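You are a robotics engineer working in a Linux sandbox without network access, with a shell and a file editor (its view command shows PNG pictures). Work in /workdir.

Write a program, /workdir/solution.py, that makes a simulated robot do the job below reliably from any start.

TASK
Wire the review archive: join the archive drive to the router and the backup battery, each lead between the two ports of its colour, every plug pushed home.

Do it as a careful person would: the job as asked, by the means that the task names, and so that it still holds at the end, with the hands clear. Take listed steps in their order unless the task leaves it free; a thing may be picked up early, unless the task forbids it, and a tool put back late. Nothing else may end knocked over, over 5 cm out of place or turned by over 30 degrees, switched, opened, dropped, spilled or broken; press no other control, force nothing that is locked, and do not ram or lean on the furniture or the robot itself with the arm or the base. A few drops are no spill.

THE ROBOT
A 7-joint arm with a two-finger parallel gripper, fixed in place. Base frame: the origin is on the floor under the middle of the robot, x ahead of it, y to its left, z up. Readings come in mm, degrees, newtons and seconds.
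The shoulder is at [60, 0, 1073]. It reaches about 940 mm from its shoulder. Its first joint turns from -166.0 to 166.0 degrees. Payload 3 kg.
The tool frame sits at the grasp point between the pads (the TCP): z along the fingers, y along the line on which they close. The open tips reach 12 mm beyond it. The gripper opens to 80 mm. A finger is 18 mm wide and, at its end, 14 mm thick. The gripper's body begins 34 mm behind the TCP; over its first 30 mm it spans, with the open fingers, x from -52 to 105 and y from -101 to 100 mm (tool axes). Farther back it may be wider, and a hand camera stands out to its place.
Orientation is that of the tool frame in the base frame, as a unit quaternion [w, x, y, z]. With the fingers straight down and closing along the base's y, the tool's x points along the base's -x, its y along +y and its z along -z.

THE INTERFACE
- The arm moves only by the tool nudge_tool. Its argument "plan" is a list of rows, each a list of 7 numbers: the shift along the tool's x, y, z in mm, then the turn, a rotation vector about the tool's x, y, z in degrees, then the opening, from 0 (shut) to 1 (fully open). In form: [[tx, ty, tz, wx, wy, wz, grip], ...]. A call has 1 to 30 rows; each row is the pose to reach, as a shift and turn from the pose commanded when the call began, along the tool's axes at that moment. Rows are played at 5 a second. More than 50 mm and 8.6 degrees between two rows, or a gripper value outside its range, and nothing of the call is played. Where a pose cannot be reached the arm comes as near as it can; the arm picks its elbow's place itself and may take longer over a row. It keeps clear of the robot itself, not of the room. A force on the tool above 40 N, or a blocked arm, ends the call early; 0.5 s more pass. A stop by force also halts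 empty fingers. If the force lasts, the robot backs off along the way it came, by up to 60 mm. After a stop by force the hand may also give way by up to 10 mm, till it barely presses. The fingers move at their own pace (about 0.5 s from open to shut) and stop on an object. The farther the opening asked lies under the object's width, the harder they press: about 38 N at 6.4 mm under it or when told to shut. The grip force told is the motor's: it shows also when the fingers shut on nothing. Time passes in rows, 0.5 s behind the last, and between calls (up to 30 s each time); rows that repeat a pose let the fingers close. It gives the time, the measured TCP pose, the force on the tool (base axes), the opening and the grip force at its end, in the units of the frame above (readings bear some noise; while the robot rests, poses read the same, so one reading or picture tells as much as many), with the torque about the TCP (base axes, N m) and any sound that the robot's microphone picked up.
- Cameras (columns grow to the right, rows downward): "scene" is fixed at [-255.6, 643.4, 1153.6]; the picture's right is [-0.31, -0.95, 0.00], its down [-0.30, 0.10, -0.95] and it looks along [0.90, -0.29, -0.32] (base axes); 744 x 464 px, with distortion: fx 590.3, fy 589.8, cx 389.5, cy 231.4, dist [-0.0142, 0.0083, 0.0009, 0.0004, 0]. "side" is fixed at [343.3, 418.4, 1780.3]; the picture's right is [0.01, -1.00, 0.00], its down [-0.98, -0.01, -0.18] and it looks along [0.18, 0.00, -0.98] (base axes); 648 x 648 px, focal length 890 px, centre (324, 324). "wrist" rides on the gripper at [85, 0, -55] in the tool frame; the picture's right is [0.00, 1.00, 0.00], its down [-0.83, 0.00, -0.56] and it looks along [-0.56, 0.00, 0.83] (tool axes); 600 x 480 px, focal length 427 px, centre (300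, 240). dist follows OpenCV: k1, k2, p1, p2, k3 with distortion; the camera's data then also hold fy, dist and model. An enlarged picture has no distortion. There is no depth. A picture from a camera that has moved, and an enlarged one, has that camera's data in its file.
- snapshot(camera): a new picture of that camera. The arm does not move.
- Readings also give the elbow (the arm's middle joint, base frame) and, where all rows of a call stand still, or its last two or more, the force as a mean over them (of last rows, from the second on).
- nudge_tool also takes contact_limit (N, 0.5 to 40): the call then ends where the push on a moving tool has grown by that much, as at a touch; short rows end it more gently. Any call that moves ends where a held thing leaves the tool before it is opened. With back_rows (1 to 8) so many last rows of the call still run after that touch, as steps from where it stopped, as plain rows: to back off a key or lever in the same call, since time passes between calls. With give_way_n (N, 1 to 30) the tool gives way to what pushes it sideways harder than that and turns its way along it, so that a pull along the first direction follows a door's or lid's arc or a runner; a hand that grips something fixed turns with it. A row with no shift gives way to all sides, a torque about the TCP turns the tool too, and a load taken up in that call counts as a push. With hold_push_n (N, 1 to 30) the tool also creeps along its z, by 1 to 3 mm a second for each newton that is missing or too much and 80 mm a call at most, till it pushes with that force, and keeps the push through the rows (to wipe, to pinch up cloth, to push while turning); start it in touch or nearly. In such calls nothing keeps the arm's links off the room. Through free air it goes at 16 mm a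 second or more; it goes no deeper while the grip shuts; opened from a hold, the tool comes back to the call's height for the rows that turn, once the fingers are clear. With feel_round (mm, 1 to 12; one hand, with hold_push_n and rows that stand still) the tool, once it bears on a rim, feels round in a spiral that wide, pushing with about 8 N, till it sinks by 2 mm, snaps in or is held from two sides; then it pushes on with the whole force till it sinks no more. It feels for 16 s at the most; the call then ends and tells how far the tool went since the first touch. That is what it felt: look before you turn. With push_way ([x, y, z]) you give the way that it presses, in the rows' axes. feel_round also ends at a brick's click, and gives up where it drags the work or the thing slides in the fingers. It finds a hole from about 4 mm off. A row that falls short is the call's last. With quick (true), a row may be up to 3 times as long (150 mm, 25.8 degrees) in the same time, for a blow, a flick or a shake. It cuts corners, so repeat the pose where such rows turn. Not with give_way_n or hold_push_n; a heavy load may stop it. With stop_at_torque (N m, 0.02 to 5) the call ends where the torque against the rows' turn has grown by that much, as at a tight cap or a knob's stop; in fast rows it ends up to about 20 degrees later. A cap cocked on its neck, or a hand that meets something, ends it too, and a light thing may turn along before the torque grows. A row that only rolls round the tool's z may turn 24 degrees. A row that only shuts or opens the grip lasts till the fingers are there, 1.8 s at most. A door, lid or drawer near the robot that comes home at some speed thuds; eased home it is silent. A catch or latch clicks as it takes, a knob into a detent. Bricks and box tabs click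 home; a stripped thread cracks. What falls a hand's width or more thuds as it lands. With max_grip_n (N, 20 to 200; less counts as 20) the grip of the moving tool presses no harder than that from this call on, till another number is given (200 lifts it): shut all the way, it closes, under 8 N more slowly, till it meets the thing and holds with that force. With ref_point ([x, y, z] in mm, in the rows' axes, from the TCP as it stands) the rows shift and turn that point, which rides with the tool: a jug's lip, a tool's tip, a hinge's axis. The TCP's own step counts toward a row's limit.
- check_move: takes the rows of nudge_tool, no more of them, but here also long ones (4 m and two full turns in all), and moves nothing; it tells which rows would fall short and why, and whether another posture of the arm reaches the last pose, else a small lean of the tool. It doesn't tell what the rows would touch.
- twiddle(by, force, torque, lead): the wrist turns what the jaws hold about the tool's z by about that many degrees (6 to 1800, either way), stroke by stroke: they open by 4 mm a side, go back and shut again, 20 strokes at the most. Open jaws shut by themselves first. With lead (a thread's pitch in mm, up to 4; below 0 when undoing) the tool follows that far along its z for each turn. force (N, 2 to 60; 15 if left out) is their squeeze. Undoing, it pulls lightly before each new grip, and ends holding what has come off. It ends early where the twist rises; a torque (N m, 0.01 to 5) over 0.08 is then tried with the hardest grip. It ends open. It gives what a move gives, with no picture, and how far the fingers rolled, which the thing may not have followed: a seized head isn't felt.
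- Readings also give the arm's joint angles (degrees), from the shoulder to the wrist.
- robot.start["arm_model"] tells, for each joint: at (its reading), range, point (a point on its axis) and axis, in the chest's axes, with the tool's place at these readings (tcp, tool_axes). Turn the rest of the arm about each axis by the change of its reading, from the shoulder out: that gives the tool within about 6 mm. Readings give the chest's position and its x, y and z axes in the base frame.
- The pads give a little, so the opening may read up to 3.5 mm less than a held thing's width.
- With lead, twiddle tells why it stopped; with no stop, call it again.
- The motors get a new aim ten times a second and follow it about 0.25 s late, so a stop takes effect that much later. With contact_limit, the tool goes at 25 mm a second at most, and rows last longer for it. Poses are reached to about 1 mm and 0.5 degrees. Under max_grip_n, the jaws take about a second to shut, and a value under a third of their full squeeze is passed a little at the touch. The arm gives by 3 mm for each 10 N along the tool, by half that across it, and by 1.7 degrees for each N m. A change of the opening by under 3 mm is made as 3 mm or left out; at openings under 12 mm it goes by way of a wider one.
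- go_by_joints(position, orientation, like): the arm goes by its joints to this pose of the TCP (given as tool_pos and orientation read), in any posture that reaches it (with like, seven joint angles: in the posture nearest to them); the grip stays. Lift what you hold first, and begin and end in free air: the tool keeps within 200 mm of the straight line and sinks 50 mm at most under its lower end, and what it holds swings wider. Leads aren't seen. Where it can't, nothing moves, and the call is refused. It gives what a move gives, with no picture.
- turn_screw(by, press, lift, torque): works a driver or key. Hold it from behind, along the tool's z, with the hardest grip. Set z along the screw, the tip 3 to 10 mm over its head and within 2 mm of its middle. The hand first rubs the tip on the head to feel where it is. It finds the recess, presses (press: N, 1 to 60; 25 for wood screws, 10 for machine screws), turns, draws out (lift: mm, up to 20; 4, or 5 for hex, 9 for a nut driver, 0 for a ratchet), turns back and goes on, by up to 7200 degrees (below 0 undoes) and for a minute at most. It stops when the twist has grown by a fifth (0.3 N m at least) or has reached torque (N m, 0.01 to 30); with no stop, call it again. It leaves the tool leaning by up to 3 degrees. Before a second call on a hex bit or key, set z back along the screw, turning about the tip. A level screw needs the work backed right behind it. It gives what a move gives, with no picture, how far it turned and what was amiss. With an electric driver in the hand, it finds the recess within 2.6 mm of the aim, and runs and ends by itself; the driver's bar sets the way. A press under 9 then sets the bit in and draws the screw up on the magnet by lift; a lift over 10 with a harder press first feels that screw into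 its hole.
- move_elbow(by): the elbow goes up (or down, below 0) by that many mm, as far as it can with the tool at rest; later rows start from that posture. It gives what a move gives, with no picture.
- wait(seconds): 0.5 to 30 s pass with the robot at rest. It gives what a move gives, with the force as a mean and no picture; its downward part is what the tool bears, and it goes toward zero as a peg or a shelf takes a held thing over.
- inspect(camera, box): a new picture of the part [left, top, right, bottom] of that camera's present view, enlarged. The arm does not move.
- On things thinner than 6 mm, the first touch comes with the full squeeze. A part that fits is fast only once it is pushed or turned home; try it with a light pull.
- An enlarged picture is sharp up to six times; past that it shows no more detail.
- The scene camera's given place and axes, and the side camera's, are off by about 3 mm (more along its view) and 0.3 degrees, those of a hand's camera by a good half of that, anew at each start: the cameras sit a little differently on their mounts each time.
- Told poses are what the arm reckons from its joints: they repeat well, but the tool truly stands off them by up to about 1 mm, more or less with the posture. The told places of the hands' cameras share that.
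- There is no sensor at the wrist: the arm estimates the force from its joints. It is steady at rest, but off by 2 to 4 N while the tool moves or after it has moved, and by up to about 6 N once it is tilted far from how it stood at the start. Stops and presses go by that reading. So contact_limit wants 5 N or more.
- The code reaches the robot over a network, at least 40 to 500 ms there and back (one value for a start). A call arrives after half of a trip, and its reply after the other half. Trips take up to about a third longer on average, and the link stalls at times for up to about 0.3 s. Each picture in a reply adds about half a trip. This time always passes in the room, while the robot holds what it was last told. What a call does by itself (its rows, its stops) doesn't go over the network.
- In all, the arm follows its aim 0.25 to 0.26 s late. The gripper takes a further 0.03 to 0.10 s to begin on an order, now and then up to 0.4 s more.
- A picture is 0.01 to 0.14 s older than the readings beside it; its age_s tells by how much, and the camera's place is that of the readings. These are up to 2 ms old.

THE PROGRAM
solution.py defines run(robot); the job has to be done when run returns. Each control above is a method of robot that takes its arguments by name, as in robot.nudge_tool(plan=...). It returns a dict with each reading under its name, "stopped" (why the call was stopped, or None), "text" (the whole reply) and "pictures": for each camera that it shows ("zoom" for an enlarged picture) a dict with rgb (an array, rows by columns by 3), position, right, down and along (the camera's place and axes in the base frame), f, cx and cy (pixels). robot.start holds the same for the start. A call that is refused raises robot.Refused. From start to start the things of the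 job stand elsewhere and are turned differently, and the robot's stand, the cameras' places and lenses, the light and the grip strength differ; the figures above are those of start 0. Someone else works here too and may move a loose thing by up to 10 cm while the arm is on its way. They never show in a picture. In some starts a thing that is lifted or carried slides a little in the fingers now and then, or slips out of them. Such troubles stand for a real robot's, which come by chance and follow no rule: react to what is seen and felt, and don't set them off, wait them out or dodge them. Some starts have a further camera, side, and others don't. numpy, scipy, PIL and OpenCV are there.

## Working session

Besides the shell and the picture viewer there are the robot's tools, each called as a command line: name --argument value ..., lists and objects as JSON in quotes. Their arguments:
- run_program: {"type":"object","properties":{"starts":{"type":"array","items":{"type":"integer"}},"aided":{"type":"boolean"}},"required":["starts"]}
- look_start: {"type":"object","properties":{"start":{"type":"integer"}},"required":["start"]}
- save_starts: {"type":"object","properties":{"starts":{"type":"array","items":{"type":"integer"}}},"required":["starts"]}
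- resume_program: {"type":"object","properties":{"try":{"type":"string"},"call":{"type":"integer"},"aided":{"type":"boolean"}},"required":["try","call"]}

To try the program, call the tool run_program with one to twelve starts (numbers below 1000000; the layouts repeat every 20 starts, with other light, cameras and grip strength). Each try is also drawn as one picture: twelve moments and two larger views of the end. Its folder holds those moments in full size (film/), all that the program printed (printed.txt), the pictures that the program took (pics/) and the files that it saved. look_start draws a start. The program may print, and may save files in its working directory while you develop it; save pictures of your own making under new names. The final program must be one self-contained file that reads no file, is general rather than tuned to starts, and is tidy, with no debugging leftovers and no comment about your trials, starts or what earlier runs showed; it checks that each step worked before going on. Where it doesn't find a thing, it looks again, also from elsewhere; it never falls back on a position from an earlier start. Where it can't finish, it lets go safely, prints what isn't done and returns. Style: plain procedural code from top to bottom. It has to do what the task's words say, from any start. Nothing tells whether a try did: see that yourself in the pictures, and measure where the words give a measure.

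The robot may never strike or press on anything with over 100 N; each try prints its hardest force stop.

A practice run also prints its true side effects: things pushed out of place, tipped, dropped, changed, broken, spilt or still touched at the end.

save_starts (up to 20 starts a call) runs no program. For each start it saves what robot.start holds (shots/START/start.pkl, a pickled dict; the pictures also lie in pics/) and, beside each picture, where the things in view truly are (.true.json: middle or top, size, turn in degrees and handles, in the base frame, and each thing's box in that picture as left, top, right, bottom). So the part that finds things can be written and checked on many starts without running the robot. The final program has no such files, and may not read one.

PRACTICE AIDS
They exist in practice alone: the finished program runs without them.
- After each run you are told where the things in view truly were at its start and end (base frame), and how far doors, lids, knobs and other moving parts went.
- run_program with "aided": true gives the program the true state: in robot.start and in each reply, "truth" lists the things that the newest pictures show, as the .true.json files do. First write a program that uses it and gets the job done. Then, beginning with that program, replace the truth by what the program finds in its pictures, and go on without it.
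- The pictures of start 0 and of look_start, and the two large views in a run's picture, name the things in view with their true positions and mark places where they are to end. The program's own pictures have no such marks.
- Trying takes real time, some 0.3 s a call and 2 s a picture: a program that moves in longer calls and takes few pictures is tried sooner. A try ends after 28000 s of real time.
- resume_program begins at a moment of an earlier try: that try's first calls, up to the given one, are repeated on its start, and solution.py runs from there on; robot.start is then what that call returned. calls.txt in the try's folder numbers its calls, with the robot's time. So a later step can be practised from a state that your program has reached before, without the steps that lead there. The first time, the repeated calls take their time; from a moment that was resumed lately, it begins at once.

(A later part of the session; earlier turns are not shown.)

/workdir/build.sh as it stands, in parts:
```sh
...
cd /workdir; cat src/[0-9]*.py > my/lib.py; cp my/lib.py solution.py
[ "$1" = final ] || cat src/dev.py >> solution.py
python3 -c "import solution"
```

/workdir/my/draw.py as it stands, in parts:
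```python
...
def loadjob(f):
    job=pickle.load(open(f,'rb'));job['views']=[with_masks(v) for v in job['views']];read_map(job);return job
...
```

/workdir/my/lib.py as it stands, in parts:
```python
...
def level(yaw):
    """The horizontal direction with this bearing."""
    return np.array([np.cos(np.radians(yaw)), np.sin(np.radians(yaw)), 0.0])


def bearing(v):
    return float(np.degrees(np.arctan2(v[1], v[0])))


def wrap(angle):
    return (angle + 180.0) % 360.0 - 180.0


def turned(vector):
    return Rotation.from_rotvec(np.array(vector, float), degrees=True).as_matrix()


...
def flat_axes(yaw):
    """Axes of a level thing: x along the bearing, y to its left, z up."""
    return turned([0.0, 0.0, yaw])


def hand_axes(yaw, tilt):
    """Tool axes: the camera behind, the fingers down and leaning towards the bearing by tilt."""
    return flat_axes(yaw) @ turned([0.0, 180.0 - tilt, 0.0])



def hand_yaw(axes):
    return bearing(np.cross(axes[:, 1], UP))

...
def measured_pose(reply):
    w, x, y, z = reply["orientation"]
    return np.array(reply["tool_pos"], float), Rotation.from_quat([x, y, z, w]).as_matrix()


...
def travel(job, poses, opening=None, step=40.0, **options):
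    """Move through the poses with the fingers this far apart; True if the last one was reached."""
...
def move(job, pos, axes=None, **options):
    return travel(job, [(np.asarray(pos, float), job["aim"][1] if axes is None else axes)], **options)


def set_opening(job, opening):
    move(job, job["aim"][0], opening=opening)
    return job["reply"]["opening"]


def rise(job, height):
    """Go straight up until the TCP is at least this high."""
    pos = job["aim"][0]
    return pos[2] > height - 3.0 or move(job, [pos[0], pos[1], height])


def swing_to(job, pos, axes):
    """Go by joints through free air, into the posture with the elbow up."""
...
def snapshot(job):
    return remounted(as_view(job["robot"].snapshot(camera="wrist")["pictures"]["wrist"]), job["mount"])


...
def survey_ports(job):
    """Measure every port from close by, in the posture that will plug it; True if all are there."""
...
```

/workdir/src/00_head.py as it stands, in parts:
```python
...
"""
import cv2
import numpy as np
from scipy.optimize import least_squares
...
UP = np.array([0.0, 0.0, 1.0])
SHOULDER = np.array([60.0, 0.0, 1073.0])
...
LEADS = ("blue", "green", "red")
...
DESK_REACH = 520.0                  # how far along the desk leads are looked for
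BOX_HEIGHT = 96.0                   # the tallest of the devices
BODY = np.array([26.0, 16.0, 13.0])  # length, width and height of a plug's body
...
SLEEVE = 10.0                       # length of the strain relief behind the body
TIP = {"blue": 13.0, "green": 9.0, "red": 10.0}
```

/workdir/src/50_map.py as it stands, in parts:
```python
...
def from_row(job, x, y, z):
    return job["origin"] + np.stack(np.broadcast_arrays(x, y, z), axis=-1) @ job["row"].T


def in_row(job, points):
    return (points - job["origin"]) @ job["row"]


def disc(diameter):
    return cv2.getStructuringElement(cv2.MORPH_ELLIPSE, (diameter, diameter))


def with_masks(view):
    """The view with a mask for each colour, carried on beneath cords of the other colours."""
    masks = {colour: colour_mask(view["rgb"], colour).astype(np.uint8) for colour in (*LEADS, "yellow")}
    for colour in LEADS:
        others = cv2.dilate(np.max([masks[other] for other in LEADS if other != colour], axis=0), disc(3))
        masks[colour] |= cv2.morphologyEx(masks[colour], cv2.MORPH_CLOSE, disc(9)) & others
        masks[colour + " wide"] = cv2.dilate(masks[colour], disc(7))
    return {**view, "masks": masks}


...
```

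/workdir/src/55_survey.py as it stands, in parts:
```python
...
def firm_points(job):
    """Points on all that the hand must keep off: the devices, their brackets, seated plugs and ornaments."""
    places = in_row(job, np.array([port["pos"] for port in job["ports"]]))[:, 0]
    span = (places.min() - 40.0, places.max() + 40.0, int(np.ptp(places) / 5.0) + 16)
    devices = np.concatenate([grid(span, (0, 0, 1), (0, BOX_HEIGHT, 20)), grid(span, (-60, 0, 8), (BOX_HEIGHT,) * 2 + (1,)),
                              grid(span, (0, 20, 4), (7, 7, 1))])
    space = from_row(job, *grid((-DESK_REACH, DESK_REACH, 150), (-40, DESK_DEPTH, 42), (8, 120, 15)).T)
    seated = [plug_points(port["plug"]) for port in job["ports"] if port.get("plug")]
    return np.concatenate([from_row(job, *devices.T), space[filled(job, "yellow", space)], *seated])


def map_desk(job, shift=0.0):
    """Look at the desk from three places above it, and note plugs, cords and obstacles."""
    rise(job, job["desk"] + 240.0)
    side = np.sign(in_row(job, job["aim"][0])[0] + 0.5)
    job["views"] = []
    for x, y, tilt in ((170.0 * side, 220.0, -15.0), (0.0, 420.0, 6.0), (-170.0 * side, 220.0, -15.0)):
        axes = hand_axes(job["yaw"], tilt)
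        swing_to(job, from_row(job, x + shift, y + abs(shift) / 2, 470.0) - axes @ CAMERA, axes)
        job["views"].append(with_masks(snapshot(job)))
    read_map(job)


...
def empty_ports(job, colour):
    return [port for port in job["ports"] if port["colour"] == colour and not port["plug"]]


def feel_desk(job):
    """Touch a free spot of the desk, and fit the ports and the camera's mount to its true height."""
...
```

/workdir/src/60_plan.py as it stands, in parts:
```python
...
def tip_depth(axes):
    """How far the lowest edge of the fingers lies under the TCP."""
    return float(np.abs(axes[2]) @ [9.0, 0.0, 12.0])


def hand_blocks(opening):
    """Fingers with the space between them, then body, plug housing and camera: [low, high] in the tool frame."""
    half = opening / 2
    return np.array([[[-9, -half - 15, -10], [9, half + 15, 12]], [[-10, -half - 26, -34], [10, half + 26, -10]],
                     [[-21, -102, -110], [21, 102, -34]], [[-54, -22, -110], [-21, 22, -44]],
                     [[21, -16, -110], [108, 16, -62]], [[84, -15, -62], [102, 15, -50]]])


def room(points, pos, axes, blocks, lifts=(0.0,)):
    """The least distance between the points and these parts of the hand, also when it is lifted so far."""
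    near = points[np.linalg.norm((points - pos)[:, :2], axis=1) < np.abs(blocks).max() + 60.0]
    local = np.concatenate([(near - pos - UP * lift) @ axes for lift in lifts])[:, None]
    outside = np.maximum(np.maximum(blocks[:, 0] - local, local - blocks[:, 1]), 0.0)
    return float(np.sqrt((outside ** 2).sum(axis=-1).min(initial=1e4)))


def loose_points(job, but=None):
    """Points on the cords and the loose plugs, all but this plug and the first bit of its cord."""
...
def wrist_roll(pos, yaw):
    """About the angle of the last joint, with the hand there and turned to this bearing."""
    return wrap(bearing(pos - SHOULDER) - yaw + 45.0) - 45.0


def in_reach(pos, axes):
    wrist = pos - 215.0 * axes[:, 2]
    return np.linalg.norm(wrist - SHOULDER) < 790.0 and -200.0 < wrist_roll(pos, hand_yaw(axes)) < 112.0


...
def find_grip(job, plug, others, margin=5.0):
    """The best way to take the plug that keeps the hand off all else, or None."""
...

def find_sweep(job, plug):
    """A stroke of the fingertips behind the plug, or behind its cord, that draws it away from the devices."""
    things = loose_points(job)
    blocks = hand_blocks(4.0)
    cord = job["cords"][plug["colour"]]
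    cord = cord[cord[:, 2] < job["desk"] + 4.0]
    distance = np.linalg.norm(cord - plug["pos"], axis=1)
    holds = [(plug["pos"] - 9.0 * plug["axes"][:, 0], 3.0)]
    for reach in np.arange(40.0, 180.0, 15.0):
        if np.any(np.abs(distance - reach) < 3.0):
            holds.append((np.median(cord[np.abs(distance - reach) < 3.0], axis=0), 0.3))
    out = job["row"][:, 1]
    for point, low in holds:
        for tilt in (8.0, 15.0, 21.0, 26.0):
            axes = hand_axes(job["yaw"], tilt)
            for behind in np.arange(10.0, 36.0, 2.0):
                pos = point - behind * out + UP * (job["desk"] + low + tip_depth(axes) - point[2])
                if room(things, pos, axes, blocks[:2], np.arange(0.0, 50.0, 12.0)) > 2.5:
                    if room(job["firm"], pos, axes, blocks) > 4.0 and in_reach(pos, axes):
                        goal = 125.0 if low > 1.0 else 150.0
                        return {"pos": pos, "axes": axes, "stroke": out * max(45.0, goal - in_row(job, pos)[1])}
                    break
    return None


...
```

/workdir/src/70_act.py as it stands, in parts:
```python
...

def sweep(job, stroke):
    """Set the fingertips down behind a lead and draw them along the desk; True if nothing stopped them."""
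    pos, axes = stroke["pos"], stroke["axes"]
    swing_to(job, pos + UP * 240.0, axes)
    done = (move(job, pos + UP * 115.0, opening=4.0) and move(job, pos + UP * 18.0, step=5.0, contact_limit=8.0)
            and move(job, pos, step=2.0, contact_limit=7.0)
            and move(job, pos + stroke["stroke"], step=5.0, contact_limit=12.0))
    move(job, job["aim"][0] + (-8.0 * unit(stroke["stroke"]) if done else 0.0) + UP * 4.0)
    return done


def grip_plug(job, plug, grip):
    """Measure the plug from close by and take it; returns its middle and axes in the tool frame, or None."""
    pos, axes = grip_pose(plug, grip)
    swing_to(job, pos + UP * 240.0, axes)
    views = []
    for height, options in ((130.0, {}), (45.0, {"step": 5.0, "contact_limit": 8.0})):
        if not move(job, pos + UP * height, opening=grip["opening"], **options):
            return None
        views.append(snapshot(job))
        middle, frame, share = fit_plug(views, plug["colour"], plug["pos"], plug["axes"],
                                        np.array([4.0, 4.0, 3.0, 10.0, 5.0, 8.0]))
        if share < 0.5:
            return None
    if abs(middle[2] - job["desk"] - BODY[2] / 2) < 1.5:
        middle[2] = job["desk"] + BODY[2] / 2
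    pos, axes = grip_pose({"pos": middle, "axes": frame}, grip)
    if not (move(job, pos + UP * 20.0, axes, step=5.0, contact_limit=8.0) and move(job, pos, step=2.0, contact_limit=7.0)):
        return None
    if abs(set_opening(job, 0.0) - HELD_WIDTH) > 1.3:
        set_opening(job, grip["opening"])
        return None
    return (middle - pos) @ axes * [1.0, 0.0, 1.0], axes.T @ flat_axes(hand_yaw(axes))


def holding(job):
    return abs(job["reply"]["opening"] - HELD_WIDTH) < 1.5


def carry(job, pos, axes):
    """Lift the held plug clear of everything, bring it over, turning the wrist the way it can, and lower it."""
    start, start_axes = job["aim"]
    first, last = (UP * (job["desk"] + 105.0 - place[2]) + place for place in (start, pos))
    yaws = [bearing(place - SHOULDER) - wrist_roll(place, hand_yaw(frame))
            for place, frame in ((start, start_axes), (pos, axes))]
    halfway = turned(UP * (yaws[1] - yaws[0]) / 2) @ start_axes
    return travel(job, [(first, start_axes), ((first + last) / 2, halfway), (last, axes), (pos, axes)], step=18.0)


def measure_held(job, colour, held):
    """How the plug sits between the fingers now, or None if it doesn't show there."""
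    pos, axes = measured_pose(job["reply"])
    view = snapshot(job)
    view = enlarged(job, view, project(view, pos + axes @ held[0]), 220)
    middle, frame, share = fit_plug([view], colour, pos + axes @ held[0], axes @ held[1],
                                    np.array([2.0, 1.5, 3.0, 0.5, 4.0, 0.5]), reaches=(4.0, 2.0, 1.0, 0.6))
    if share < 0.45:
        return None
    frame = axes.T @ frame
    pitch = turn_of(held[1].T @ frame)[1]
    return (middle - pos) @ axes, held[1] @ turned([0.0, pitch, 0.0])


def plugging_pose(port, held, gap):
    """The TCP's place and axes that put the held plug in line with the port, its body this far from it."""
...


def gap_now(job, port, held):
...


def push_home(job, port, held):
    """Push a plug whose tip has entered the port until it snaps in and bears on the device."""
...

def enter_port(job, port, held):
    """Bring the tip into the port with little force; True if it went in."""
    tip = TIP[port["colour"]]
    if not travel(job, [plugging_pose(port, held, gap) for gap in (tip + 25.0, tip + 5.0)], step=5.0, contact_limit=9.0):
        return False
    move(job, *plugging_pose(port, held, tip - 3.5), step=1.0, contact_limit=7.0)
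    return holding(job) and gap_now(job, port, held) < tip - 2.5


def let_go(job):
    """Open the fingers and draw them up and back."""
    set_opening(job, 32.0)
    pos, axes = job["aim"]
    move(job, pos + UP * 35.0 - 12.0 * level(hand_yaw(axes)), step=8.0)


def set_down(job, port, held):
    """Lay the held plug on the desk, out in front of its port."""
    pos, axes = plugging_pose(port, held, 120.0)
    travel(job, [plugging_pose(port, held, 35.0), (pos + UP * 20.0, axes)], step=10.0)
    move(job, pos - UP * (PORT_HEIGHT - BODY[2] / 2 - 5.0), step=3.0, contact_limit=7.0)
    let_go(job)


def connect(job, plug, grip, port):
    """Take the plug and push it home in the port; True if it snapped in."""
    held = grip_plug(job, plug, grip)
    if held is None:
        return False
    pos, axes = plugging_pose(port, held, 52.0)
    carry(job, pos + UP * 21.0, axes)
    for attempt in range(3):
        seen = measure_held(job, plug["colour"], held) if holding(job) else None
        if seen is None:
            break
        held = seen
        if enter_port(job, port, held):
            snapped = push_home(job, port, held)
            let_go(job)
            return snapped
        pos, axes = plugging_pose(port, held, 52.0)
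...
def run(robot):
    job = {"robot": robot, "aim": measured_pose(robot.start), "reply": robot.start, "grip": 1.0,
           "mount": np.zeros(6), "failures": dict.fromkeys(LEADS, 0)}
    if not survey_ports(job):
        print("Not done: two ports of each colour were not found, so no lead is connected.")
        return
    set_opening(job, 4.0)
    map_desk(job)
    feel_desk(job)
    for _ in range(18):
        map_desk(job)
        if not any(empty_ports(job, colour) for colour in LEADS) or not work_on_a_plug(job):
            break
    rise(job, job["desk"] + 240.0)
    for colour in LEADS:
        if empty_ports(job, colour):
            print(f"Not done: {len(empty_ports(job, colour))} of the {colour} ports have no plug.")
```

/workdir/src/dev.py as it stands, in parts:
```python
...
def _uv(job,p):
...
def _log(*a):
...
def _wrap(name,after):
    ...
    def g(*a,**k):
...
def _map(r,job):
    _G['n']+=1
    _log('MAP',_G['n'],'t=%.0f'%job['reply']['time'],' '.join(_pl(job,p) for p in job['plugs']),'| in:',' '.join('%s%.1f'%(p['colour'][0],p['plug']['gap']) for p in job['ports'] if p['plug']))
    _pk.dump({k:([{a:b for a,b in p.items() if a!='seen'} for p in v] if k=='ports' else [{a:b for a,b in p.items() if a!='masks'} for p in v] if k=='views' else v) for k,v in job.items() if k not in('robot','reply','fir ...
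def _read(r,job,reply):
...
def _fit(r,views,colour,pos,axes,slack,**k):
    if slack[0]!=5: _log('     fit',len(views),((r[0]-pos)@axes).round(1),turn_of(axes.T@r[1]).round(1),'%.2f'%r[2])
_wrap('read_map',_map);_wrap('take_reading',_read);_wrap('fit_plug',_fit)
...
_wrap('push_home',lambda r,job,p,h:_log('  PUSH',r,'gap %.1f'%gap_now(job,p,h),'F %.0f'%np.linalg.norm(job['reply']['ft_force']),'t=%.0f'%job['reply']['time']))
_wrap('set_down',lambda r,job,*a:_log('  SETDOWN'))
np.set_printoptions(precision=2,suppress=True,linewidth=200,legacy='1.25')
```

View /workdir/my/maps.png

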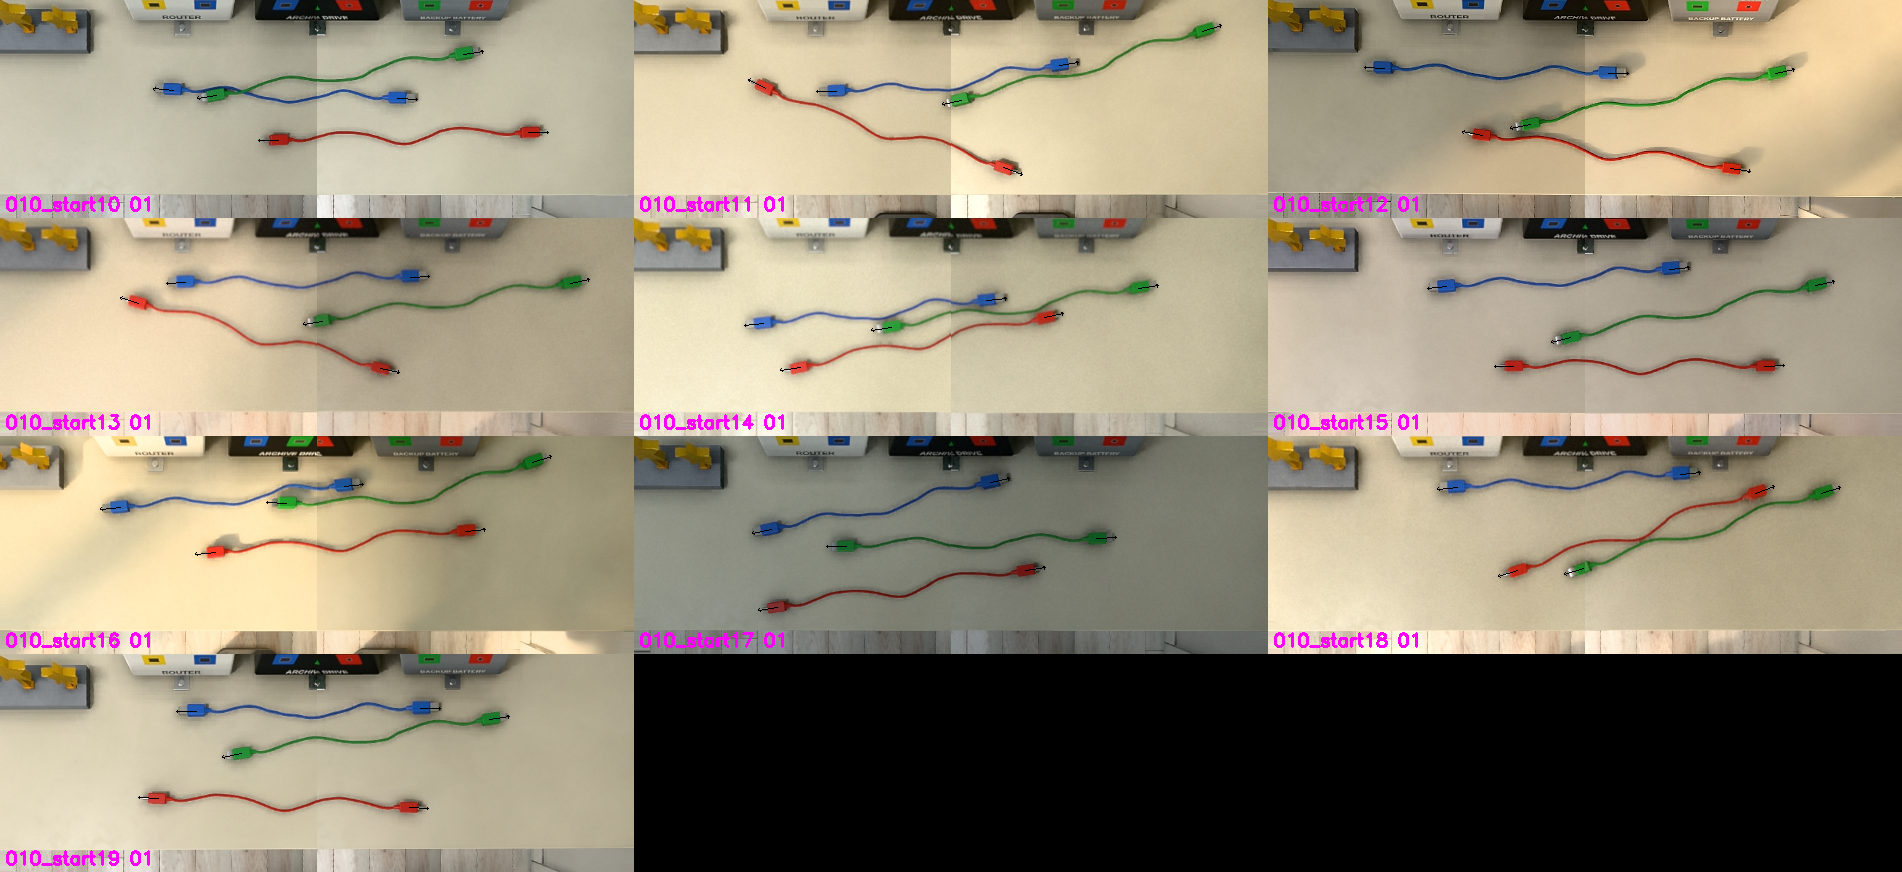

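```bash
cd /workdir; python3 - <<'E'
def sub(f,a,b):
    s=open(f).read(); assert a in s,(f,a); open(f,'w').write(s.replace(a,b))
def cut(f,a,b,new):
    s=open(f).read(); i=s.index(a); j=s.index(b,i) if b else len(s); open(f,'w').write(s[:i]+new+s[j:])
sub('src/00_head.py','BOX_HEIGHT =','ARCH = 170.0                        # how far out a connected lead arches\nOUTER_LANE = 215.0                  # a lead that lies this far out is clear of the arches\nBOX_HEIGHT =')
cut('src/55_survey.py','    places = in_row(job, np.array([port["pos"] for port in job["ports"]]))','    devices =','''    places = np.sort(in_row(job, np.array([port["pos"] for port in job["ports"]]))[:, 0])
    beyond = np.where(np.diff(places)[[0, -1]] < 85.0, 40.0, 110.0)  # a device has two ports at least
    span = (places[0] - beyond[0], places[-1] + beyond[1], 125)
''')
cut('src/60_plan.py','def find_sweep',None,'''def sweep_length(job, plug):
    """How far the plug has to come out from the devices to be gripped with room to spare."""
    for length in np.arange(20.0, 130.0, 6.0):
        if find_grip(job, {**plug, "pos": plug["pos"] + length * job["row"][:, 1]}, np.zeros((0, 3)), margin=16.0):
            return length
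    return 130.0


def find_sweep(job, plug):
    """A stroke of the fingertips behind the plug, or behind its cord, that draws it away from the devices."""
    things, blocks, out = loose_points(job), hand_blocks(4.0), job["row"][:, 1]
    cord = job["cords"][plug["colour"]]
    cord = cord[cord[:, 2] < job["desk"] + 4.0]
    distance = np.linalg.norm(cord - plug["pos"], axis=1)
    holds = [(plug["pos"] - 9.0 * plug["axes"][:, 0], 3.0)]
    for reach in np.arange(32.0, 180.0, 12.0):
        if np.any(np.abs(distance - reach) < 3.0):
            holds.append((np.median(cord[np.abs(distance - reach) < 3.0], axis=0), 0.3))
    length = sweep_length(job, plug)
    for point, low in holds:
        for tilt in (8.0, 15.0, 21.0, 26.0):
            axes = hand_axes(job["yaw"], tilt)
            for behind in np.arange(10.0, 42.0, 2.0):
                pos = point - behind * out + UP * (job["desk"] + low + tip_depth(axes) - point[2])
                if room(things, pos, axes, blocks[:2], np.arange(0.0, 50.0, 12.0)) > 2.5:
                    stroke = min(length + (5.0 if low > 1.0 else 25.0), 140.0 - in_row(job, pos)[1])
                    if stroke > 15.0 and room(job["firm"], pos, axes, blocks) > 4.0 and in_reach(pos, axes):
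                        return {"pos": pos, "axes": axes, "stroke": stroke * out}
                    break
    return None


def port_places(job, colour):
    return [in_row(job, port["pos"])[0] for port in job["ports"] if port["colour"] == colour]


def free_ends(job, colour):
    """The lead's loose plugs, from left to right."""
    return sorted((plug for plug in job["plugs"] if plug["colour"] == colour), key=lambda p: -in_row(job, p["pos"])[0])


def in_the_way(job, colour, other):
    """Whether the lead lies where the other one has yet to make its arch."""
    def within(points, side, out):
        x, y, _ = in_row(job, points).T
        return np.sum((x > min(places) - side) & (x < max(places) + side) & (y < ARCH + out))

    places = port_places(job, other)
    plugs = np.array([plug["pos"] for plug in free_ends(job, colour)]).reshape(-1, 3)
    return bool(empty_ports(job, other)) and (within(job["cords"][colour], 25.0, 8.0) > 30 or within(plugs, 45.0, 25.0) > 0)


def laying_out(job, order):
    """The (plug, place) moves that part the leads: the last to the front, the middle right, the first left."""
    first, middle, last = order
    ends = {colour: free_ends(job, colour) for colour in order}
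    moves = []
    if len(ends[last]) == 2 and (in_the_way(job, last, first) or in_the_way(job, last, middle)):
        for plug, mate in sorted([ends[last], ends[last][::-1]], key=lambda pair: in_row(job, pair[0]["pos"])[1]):
            (x, y, _), (mate_x, mate_y, _) = in_row(job, plug["pos"]), in_row(job, mate["pos"])
            length = max(np.hypot(x - mate_x, y - mate_y) + 10.0, 350.0)
            if y < OUTER_LANE - 15.0:
                along = np.sign(x - mate_x) * np.sqrt(length ** 2 - (OUTER_LANE - mate_y) ** 2)
                moves.append((plug, mate, from_row(job, mate_x + along, OUTER_LANE, 0.0)))
    if len(ends[middle]) == 2 and in_the_way(job, middle, first):
        moves.append((*ends[middle][::-1], from_row(job, min(port_places(job, middle)) - 240.0, 155.0, 0.0)))
    if len(ends[first]) == 2 and in_row(job, ends[first][1]["pos"])[0] < min(port_places(job, first)) - 40.0:
        moves.append((*ends[first], from_row(job, max(port_places(job, first)) + 240.0, 160.0, 0.0)))
    return [move for move in moves if np.linalg.norm(move[0]["pos"] - move[2]) > 15.0]


def pluggings(job, colour):
    """The lead's (plug, port) pairs, left to left; first the one that leaves the least slack."""
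    plugs, ports = free_ends(job, colour), empty_ports(job, colour)
    if len(plugs) == 1 and len(ports) == 2:
        on_left = in_row(job, plugs[0]["pos"])[0] > np.median(in_row(job, job["cords"][colour])[:, 0])
        ports = ports[:1] if on_left else ports[1:]
    pairs = list(zip(plugs, ports))
    return sorted(pairs, key=lambda pair: -max(np.linalg.norm(plug["pos"] - pair[1]["pos"]) * (plug is not pair[0])
                                               for plug in plugs))
''')
cut('src/70_act.py','def sweep(','def grip_plug','''def lift_off(job):
    """Rise gently. Where an arch catches the fingers, sink again and rise a little nearer to the devices."""
    pos = job["aim"][0]
    for nearer in (0.0, 15.0, 30.0):
        foot = pos - nearer * job["row"][:, 1]
        if nearer:
            travel(job, [(pos + UP * 5.0, job["aim"][1]), (foot + UP * 5.0, job["aim"][1])], step=5.0, contact_limit=7.0)
        if pos[2] > job["desk"] + 180.0 or move(job, [*foot[:2], job["desk"] + 185.0], step=10.0, contact_limit=7.0):
            return rise(job, job["desk"] + 240.0)
    return False


def sweep(job, stroke):
    """Set the fingertips down behind a lead and draw them along the desk; True if nothing stopped them."""
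    pos, axes = stroke["pos"], stroke["axes"]
    swing_to(job, pos + UP * 240.0, axes)
    if not (move(job, pos + UP * 115.0, opening=4.0) and move(job, pos + UP * 18.0, step=5.0, contact_limit=8.0)
            and move(job, pos, step=2.0, contact_limit=7.0)):
        return False
    done = move(job, pos + stroke["stroke"], step=5.0, contact_limit=10.0)
    move(job, pos + 0.8 * (job["aim"][0] - pos) + UP * 2.0, step=5.0)
    return done


''')
cut('src/70_act.py','def carry(','def measure_held','''def carry(job, pos, axes):
    """Lift the held plug clear of everything and bring it over the place, turning the wrist the way it can."""
    start, start_axes = job["aim"]
    first, last = (np.array([*place[:2], job["desk"] + 113.0]) for place in (start, pos))
    yaws = [bearing(place - SHOULDER) - wrist_roll(place, hand_yaw(frame))
            for place, frame in ((start, start_axes), (pos, axes))]
    halfway = turned(UP * (yaws[1] - yaws[0]) / 2) @ start_axes
    return travel(job, [(first, start_axes), ((first + last) / 2, halfway), (last, axes)], step=12.0, contact_limit=10.0)


''')
cut('src/70_act.py','def enter_port',None,'''def enter_port(job, port, held):
    """Bring the tip into the port with little force; True if it went in."""
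    tip = TIP[port["colour"]]
    if not travel(job, [plugging_pose(port, held, gap) for gap in (30.0, tip + 4.0)], step=5.0, contact_limit=9.0):
        return False
    move(job, *plugging_pose(port, held, tip - 4.0), step=1.0, contact_limit=7.0)
    return holding(job) and gap_now(job, port, held) < tip - 2.2


def let_go(job, opening):
    """Open the fingers and draw them up off the plug."""
    set_opening(job, opening)
    pos, axes = job["aim"]
    move(job, pos - 25.0 * axes[:, 2], step=5.0, contact_limit=8.0)


def lay_down(job, held, place, yaw):
    """Lay the held plug on the desk at this place, pointing along the bearing; True if it got there."""
    axes = flat_axes(yaw) @ held[1].T
    pos = place + UP * (BODY[2] / 2 + 4.5) - axes @ held[0]
    there = carry(job, pos, axes)
    if job["reply"]["opening"] > 2.0:
        move(job, [*job["aim"][0][:2], pos[2]], step=4.0, contact_limit=7.0)
        let_go(job, 26.0)
    return there


def lay_out(job, plug, grip, mate, place):
    """Take the plug and lay it at the place, drawing its lead after it."""
    held = grip_plug(job, plug, grip)
    return held is not None and lay_down(job, held, place, bearing(place - mate["pos"]))


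def connect(job, plug, grip, port):
    """Take the plug and push it home in the port; True if it snapped in. Else it goes back to where it lay."""
    held = grip_plug(job, plug, grip)
    if held is None:
        return False
    for _ in range(3):
        seen = measure_held(job, plug["colour"], held) if carry(job, *plugging_pose(port, held, 33.0)) else None
        if seen is None or not holding(job):
            break
        held = seen
        if enter_port(job, port, held) and push_home(job, port, held):
            let_go(job, 32.0)
            return True
        move(job, job["aim"][0] - level(port["yaw"]) * (30.0 - gap_now(job, port, held)), step=4.0)
    lay_down(job, held, plug["pos"] - UP * BODY[2] / 2, bearing(plug["axes"][:, 0]))
    return False


# ---------------------------------------------------------------- the job

def take_a_step(job):
    """Do the most pressing thing that can be done; False if there is none."""
    order = sorted(LEADS, key=lambda colour: -np.mean(port_places(job, colour)))
    pairs = {colour: pluggings(job, colour) for colour in order}
    steps = [(lay_out, plug, (mate, place)) for plug, mate, place in laying_out(job, order)]
    steps += [(None, pairs[colour][0][0], ()) for colour in order if len(pairs[colour]) == 2]
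    steps += [(connect, plug, (port,)) for colour in order for plug, port in pairs[colour]]
    for action, plug, arguments in steps:
        if job["tries"][action, plug["colour"]] >= (3 if action is lay_out else 6):
            continue
        grip = find_grip(job, plug, loose_points(job, but=plug))
        if grip and action:
            job["tries"][action, plug["colour"]] += 1
            action(job, plug, grip, *arguments)
            return True
        hemmed_in = not grip and not find_grip(job, plug, np.zeros((0, 3)))
        stroke = hemmed_in and job["tries"][sweep, plug["colour"]] < 7 and find_sweep(job, plug)
        if stroke:
            job["tries"][sweep, plug["colour"]] += 1
            sweep(job, stroke)
            return True
    return False


def run(robot):
    job = {"robot": robot, "aim": measured_pose(robot.start), "reply": robot.start, "grip": 1.0,
           "mount": np.zeros(6), "tries": Counter()}
    if not survey_ports(job):
        print("Not done: two ports of each colour were not found, so no lead is connected.")
        return
    rise(job, job["desk"] + 240.0)
    map_desk(job)
    feel_desk(job)
    while lift_off(job):
        map_desk(job)
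        if not take_a_step(job):
            break
    for colour in LEADS:
        if empty_ports(job, colour):
            print(f"Not done: {len(empty_ports(job, colour))} of the {colour} ports have no plug.")
''')
sub('src/00_head.py','import cv2\n','from collections import Counter\n\nimport cv2\n')
sub('src/55_survey.py','''    rise(job, job["desk"] + 240.0)
    side''','''    set_opening(job, 4.0)
    side''')
sub('src/50_map.py','if other != colour], axis=0), disc(3))','if other != colour], axis=0), disc(5))')
sub('src/50_map.py','cv2.MORPH_CLOSE, disc(9))','cv2.MORPH_CLOSE, disc(11))')
sub('src/dev.py',"not in('robot','reply','firm','cords')","not in('robot','reply','firm','cords','tries')")
sub('src/dev.py',"_wrap('set_down',lambda r,job,*a:_log('  SETDOWN'))","""_wrap('lay_down',lambda r,job,h,p,y:_log('  LAY',_uv(job,p),'%d'%wrap(y-job['yaw']),r))
_wrap('lift_off',lambda r,job:r or _log('  LIFT FAILED'))
def _truth(job,c):
    t=[t for t in job['robot'].snapshot(camera='wrist').get('truth',[]) if t['name']==c+' plug']
    if not t: return
    pos,axes=measured_pose(job['reply']);t=min(t,key=lambda t:np.linalg.norm(t['centre']-pos))
    _log('     truth',((t['centre']-level(t['yaw']+90)*(TIP[c]-SLEEVE)/2-pos)@axes).round(1),'tilt',t['tilt'],t['foot_top_z'],'hand tilt %.1f'%np.degrees(np.arccos(-axes[2,2])))
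_wrap('measure_held',lambda r,job,c,h:'truth' in job['robot'].start and _truth(job,c))""")
sub('src/dev.py',"if slack[0]!=5: _log","if slack[0]!=5 and (r[2]<0.7 or slack[0]==2 or len(views)==2): _log")
E
./build.sh; cat > my/t2.py <<'E'
from draw import *
for f in sorted(glob.glob('runs/009_start5/map0[4-9].pkl')):
    job=loadjob(f);print(f[-6:-4],[(p['colour'][0],in_row(job,p['pos'])[:2].round().tolist(),round(p['score'],2)) for p in job['plugs']])
for s in range(10,20):
    job=loadjob(f'runs/010_start{s}/map01.pkl');q=in_row(job,job['firm']);g=q[q[:,1]>21]
    print(s,'gold beyond y=21:',len(g),len(g) and (g.min(0).round(),g.max(0).round()),[(p['colour'][0],in_row(job,p['pos'])[:2].round().tolist(),in_row(job,t)[:2].round().tolist()) for p,m,t in laying_out(job,LEADS)])
E
python3 my/t2.py
```

```text
04 [('b', [291.0, 167.0], np.float64(1.36)), ('g', [-271.0, 181.0], np.float64(1.44)), ('g', [106.0, 154.0], np.float64(1.28)), ('r', [-54.0, 188.0], np.float64(1.43)), ('r', [324.0, 206.0], np.float64(1.41))]
05 [('b', [291.0, 167.0], np.float64(1.39)), ('g', [-254.0, 71.0], np.float64(1.39)), ('g', [106.0, 152.0], np.float64(1.31)), ('r', [-54.0, 187.0], np.float64(1.47)), ('r', [324.0, 205.0], np.float64(1.42))]
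06 [('b', [292.0, 167.0], np.float64(1.36)), ('g', [-253.0, 71.0], np.float64(1.42)), ('g', [104.0, 154.0], np.float64(1.09)), ('r', [45.0, 195.0], np.float64(1.45))]
07 [('b', [291.0, 167.0], np.float64(1.35)), ('g', [103.0, 153.0], np.float64(1.07)), ('g', [-255.0, 71.0], np.float64(0.92)), ('r', [-50.0, 135.0], np.float64(1.41))]
08 [('g', [106.0, 151.0], np.float64(1.07)), ('g', [-256.0, 71.0], np.float64(0.94)), ('r', [-51.0, 135.0], np.float64(1.36))]
09 [('g', [-254.0, 71.0], np.float64(1.39)), ('g', [107.0, 151.0], np.float64(1.02))]
10 gold beyond y=21: 369 (array([325.,  24.,  24.]), array([499.,  66., 120.])) [('r', [-321.0, 170.0], [-329.0, 215.0]), ('r', [59.0, 181.0], [66.0, 215.0]), ('g', [-221.0, 52.0], [-410.0, 155.0]), ('b', [218.0, 106.0], [410.0, 160.0])]
11 gold beyond y=21: 382 (array([325.,  24.,  16.]), array([506.,  66., 120.])) [('r', [281.0, 103.0], [311.0, 215.0]), ('b', [174.0, 108.0], [410.0, 160.0])]
12 gold beyond y=21: 351 (array([318.,  24.,  24.]), array([499.,  66., 120.])) [('r', [156.0, 174.0], [169.0, 215.0]), ('g', [-288.0, 81.0], [-410.0, 155.0]), ('b', [305.0, 73.0], [410.0, 160.0])]
13 gold beyond y=21: 337 (array([325.,  24.,  24.]), array([499.,  66., 120.])) [('r', [270.0, 99.0], [293.0, 215.0]), ('r', [-96.0, 197.0], [-101.0, 215.0]), ('b', [199.0, 67.0], [410.0, 160.0])]
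14 gold beyond y=21: 343 (array([332.,  24.,  24.]), array([506.,  66., 120.])) [('r', [-141.0, 120.0], [-159.0, 215.0]), ('r', [229.0, 196.0], [235.0, 215.0]), ('g', [-284.0, 76.0], [-410.0, 155.0]), ('b', [284.0, 129.0], [410.0, 160.0])]
15 gold beyond y=21: 368 (array([325.,  24.,  24.]), array([499.,  66., 120.])) [('r', [-272.0, 194.0], [-282.0, 215.0]), ('r', [108.0, 194.0], [117.0, 215.0]), ('g', [-348.0, 72.0], [-410.0, 155.0]), ('b', [210.0, 73.0], [410.0, 160.0])]
16 gold beyond y=21: 316 (array([352.,  24.,  16.]), array([485.,  66., 120.])) [('r', [-225.0, 113.0], [-230.0, 215.0]), ('r', [154.0, 146.0], [152.0, 215.0]), ('b', [298.0, 78.0], [450.0, 160.0])]
17 gold beyond y=21: 337 (array([325.,  24.,  24.]), array([499.,  66., 120.])) [('r', [-113.0, 173.0], [-126.0, 215.0]), ('g', [-221.0, 125.0], [-410.0, 155.0]), ('b', [273.0, 111.0], [410.0, 160.0])]
18 gold beyond y=21: 381 (array([325.,  24.,  16.]), array([506.,  66., 120.])) [('r', [-258.0, 56.0], [-285.0, 215.0]), ('r', [102.0, 173.0], [97.0, 215.0]), ('b', [194.0, 47.0], [410.0, 160.0])]
19 gold beyond y=21: 408 (array([227.,  24.,  16.]), array([506.,  66., 120.])) [('g', [-261.0, 69.0], [-410.0, 155.0]), ('b', [183.0, 56.0], [410.0, 160.0])]
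```

```bash
cd /workdir && cat build.sh && wc -l src/*.py && cat src/00_head.py src/10_geometry.py src/20_arm.py src/30_camera.py
```

```text
#!/bin/bash
cd /workdir; cat src/[0-9]*.py > my/lib.py; cp my/lib.py solution.py
[ "$1" = final ] || cat src/dev.py >> solution.py
python3 -c "import solution" 
   32 src/00_head.py
   42 src/10_geometry.py
   78 src/20_arm.py
   79 src/30_camera.py
  147 src/40_ports.py
  123 src/50_map.py
  106 src/55_survey.py
  148 src/60_plan.py
  196 src/70_act.py
   41 src/dev.py
   27 src/x_drag.py
    5 src/x_maps.py
   14 src/x_survey.py
 1038 total
"""Wire the review archive: plug each lead into the two ports of its colour.

Lengths are in mm, angles in degrees, places in the base frame. The ports are measured once with
the hand camera. Then, plug by plug: map the desk from above, choose a plug, grip it, measure how
it sits in the fingers, push it home and check the seat.
"""
from collections import Counter

import cv2
import numpy as np
from scipy.optimize import least_squares
from scipy.spatial.transform import Rotation

UP = np.array([0.0, 0.0, 1.0])
SHOULDER = np.array([60.0, 0.0, 1073.0])
CAMERA = np.array([85.0, 0.0, -55.0])  # the hand camera in the tool frame
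LEADS = ("blue", "green", "red")

LABEL = np.array([30.0, 26.0])      # width and height of a port's coloured square
PORT_HEIGHT = 48.0                  # middle of a port above the desk
DESK_DEPTH = 250.0                  # from the devices' fronts to the desk's edge
DESK_REACH = 520.0                  # how far along the desk leads are looked for
ARCH = 170.0                        # how far out a connected lead arches
OUTER_LANE = 215.0                  # a lead that lies this far out is clear of the arches
BOX_HEIGHT = 96.0                   # the tallest of the devices
BODY = np.array([26.0, 16.0, 13.0])  # length, width and height of a plug's body
BODY_ROUNDING = 1.5
HELD_WIDTH = 15.1                   # the opening that is read with a plug in the fingers
CORD = 4.0
SLEEVE = 10.0                       # length of the strain relief behind the body
TIP = {"blue": 13.0, "green": 9.0, "red": 10.0}


# ---------------------------------------------------------------- geometry

def unit(v):
    v = np.asarray(v, float)
    return v / np.linalg.norm(v)


def level(yaw):
    """The horizontal direction with this bearing."""
    return np.array([np.cos(np.radians(yaw)), np.sin(np.radians(yaw)), 0.0])


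def bearing(v):
    return float(np.degrees(np.arctan2(v[1], v[0])))


def wrap(angle):
    return (angle + 180.0) % 360.0 - 180.0


def turned(vector):
    return Rotation.from_rotvec(np.array(vector, float), degrees=True).as_matrix()


def turn_of(matrix):
    return Rotation.from_matrix(matrix).as_rotvec(degrees=True)


def flat_axes(yaw):
    """Axes of a level thing: x along the bearing, y to its left, z up."""
    return turned([0.0, 0.0, yaw])


def hand_axes(yaw, tilt):
    """Tool axes: the camera behind, the fingers down and leaning towards the bearing by tilt."""
    return flat_axes(yaw) @ turned([0.0, 180.0 - tilt, 0.0])



def hand_yaw(axes):
    return bearing(np.cross(axes[:, 1], UP))

# ---------------------------------------------------------------- moving

def measured_pose(reply):
    w, x, y, z = reply["orientation"]
    return np.array(reply["tool_pos"], float), Rotation.from_quat([x, y, z, w]).as_matrix()


def take_reading(job, reply):
    """Note a move's reply, and bring the commanded pose back in step where the move fell short."""
    job["reply"] = reply
    pos, axes = measured_pose(reply)
    aim, aim_axes = job["aim"]
    off, askew = np.linalg.norm(pos - aim), np.linalg.norm(turn_of(axes @ aim_axes.T))
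    arrived = not reply["stopped"] and off < 2.5 and askew < 1.0
    if not arrived:
        job["aim"] = (pos, axes if askew > 1.0 else aim_axes)
    return arrived


def rows_through(start, poses, grip, step):
    """Rows for nudge_tool along straight lines from start through the poses."""
    origin, origin_axes = pos, axes = start
    rows = []
    for goal, goal_axes in poses:
        turn = turn_of(axes.T @ goal_axes)
        count = int(max(1, np.ceil(np.linalg.norm(goal - pos) / step), np.ceil(np.linalg.norm(turn) / 8.0)))
        for share in np.arange(1, count + 1) / count:
            shift = origin_axes.T @ (pos + share * (goal - pos) - origin)
            rows.append([*shift, *turn_of(origin_axes.T @ axes @ turned(share * turn)), grip])
        pos, axes = goal, goal_axes
    return np.array(rows)


def travel(job, poses, opening=None, step=40.0, **options):
    """Move through the poses with the fingers this far apart; True if the last one was reached."""
    if opening is not None:
        job["grip"] = opening / 80.0
    origin, origin_axes = job["aim"]
    rows = rows_through(job["aim"], poses, job["grip"], step)
    stops = [(origin + origin_axes @ row[:3], origin_axes @ turned(row[3:6])) for row in rows]
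    for first in range(0, len(stops), 20):
        part = stops[first:first + 20]
        plan = rows_through(job["aim"], part, job["grip"], 49.0)
        reply = job["robot"].nudge_tool(plan=plan[:30].tolist(), **options)
        job["aim"] = part[-1]
        if not take_reading(job, reply) and (reply["stopped"] or "out of reach" in reply["text"]):
            return False
    return True


def move(job, pos, axes=None, **options):
    return travel(job, [(np.asarray(pos, float), job["aim"][1] if axes is None else axes)], **options)


def set_opening(job, opening):
    move(job, job["aim"][0], opening=opening)
    return job["reply"]["opening"]


def rise(job, height):
    """Go straight up until the TCP is at least this high."""
    pos = job["aim"][0]
    return pos[2] > height - 3.0 or move(job, [pos[0], pos[1], height])


def swing_to(job, pos, axes):
    """Go by joints through free air, into the posture with the elbow up."""
    azimuth, roll = bearing(pos - SHOULDER), wrist_roll(pos, hand_yaw(axes))
    x, y, z, w = Rotation.from_matrix(axes).as_quat()
    try:
        reply = job["robot"].go_by_joints(position=pos.tolist(), orientation=[w, x, y, z],
                                          like=[azimuth, 15.0, 0.0, 110.0, 0.0, 50.0, roll])
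    except job["robot"].Refused:
        return move(job, pos, axes)
    job["aim"] = (pos, axes)
    return take_reading(job, reply)


# ---------------------------------------------------------------- cameras

def as_view(picture):
    """A picture with its camera's axes as one matrix: columns right, down, along."""
    axes = np.column_stack([picture["right"], picture["down"], picture["along"]])
    return {"rgb": picture["rgb"], "pos": np.array(picture["position"], float),
            "axes": Rotation.from_matrix(axes).as_matrix(), "f": picture["f"],
            "centre": np.array([picture["cx"], picture["cy"]]) - 0.5}


def remounted(view, mount):
    """The view with a correction of the camera's mount: a shift and a turn in its own axes."""
    return {**view, "pos": view["pos"] + view["axes"] @ mount[:3], "axes": view["axes"] @ turned(mount[3:])}


def project(view, points):
    local = (np.asarray(points, float) - view["pos"]) @ view["axes"]
    return view["centre"] + view["f"] * local[..., :2] / np.maximum(local[..., 2:], 1e-3)


def rays(view, pixels):
    flat = (np.asarray(pixels, float) - view["centre"]) / view["f"]
    return np.concatenate([flat, np.ones_like(flat[..., :1])], axis=-1) @ view["axes"].T


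def at_height(view, pixels, z):
    ray = rays(view, pixels)
    return view["pos"] + ray * (z - view["pos"][2]) / np.minimum(ray[..., 2:], -1e-3)


def snapshot(job):
    return remounted(as_view(job["robot"].snapshot(camera="wrist")["pictures"]["wrist"]), job["mount"])


def enlarged(job, view, pixel, width):
    """An enlargement of the hand camera's present view, so many pixels wide round this pixel."""
    size = np.array(view["rgb"].shape[1::-1])
    span = np.round(size * min(1.0, width / size[0]))
    corner = np.clip(np.round(pixel - span / 2), 0, size - span)
    reply = job["robot"].inspect(camera="wrist", box=[int(v) for v in (*corner, *(corner + span))])
    return remounted(as_view(reply["pictures"]["zoom"]), job["mount"])


def sample(image, pixels):
    """The image's values at these pixels, which may lie between whole ones."""
    grid = np.asarray(pixels, np.float32)
    flat = grid.reshape(-1, grid.shape[-2], 2)
    values = cv2.remap(image, flat, None, cv2.INTER_LINEAR, borderMode=cv2.BORDER_REPLICATE)
    return values.reshape(grid.shape[:-1] + image.shape[2:])


def chroma(rgb, colour):
    """By how much each pixel leans to the colour."""
    red, green, blue = np.moveaxis(rgb.astype(np.float32), -1, 0)
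    if colour == "yellow":
        return np.minimum(red, green) - blue
    if colour == "red":
        return red - np.maximum(green, blue)
    return green - np.maximum(red, blue) if colour == "green" else blue - np.maximum(red, green)


def colour_mask(rgb, colour):
    purity = chroma(rgb, colour) / (rgb.max(axis=-1) + 25.0)
    if colour == "red":
        return (purity > 0.30) & (chroma(rgb, "yellow") < 0.4 * chroma(rgb, "red"))
    return purity > {"yellow": 0.42, "green": 0.20, "blue": 0.22}[colour]


def edge_offsets(image, pixels, normals, reach):
    """How far along each outward normal the image falls off most steeply, and how steeply."""
    steps = np.linspace(-reach, reach, 41)
    profile = sample(image, pixels[:, None] + steps[:, None] * normals[:, None])
    fall = np.maximum(profile[:, :-2] - profile[:, 2:], 0.0)
    steepest = fall.max(axis=1, keepdims=True)
    near = np.abs(np.arange(fall.shape[1]) - fall.argmax(axis=1)[:, None]) <= 6
    weight = np.maximum(fall - 0.4 * steepest, 0.0) * near + 1e-6
    return weight @ steps[1:-1] / weight.sum(axis=1), steepest[:, 0]
```

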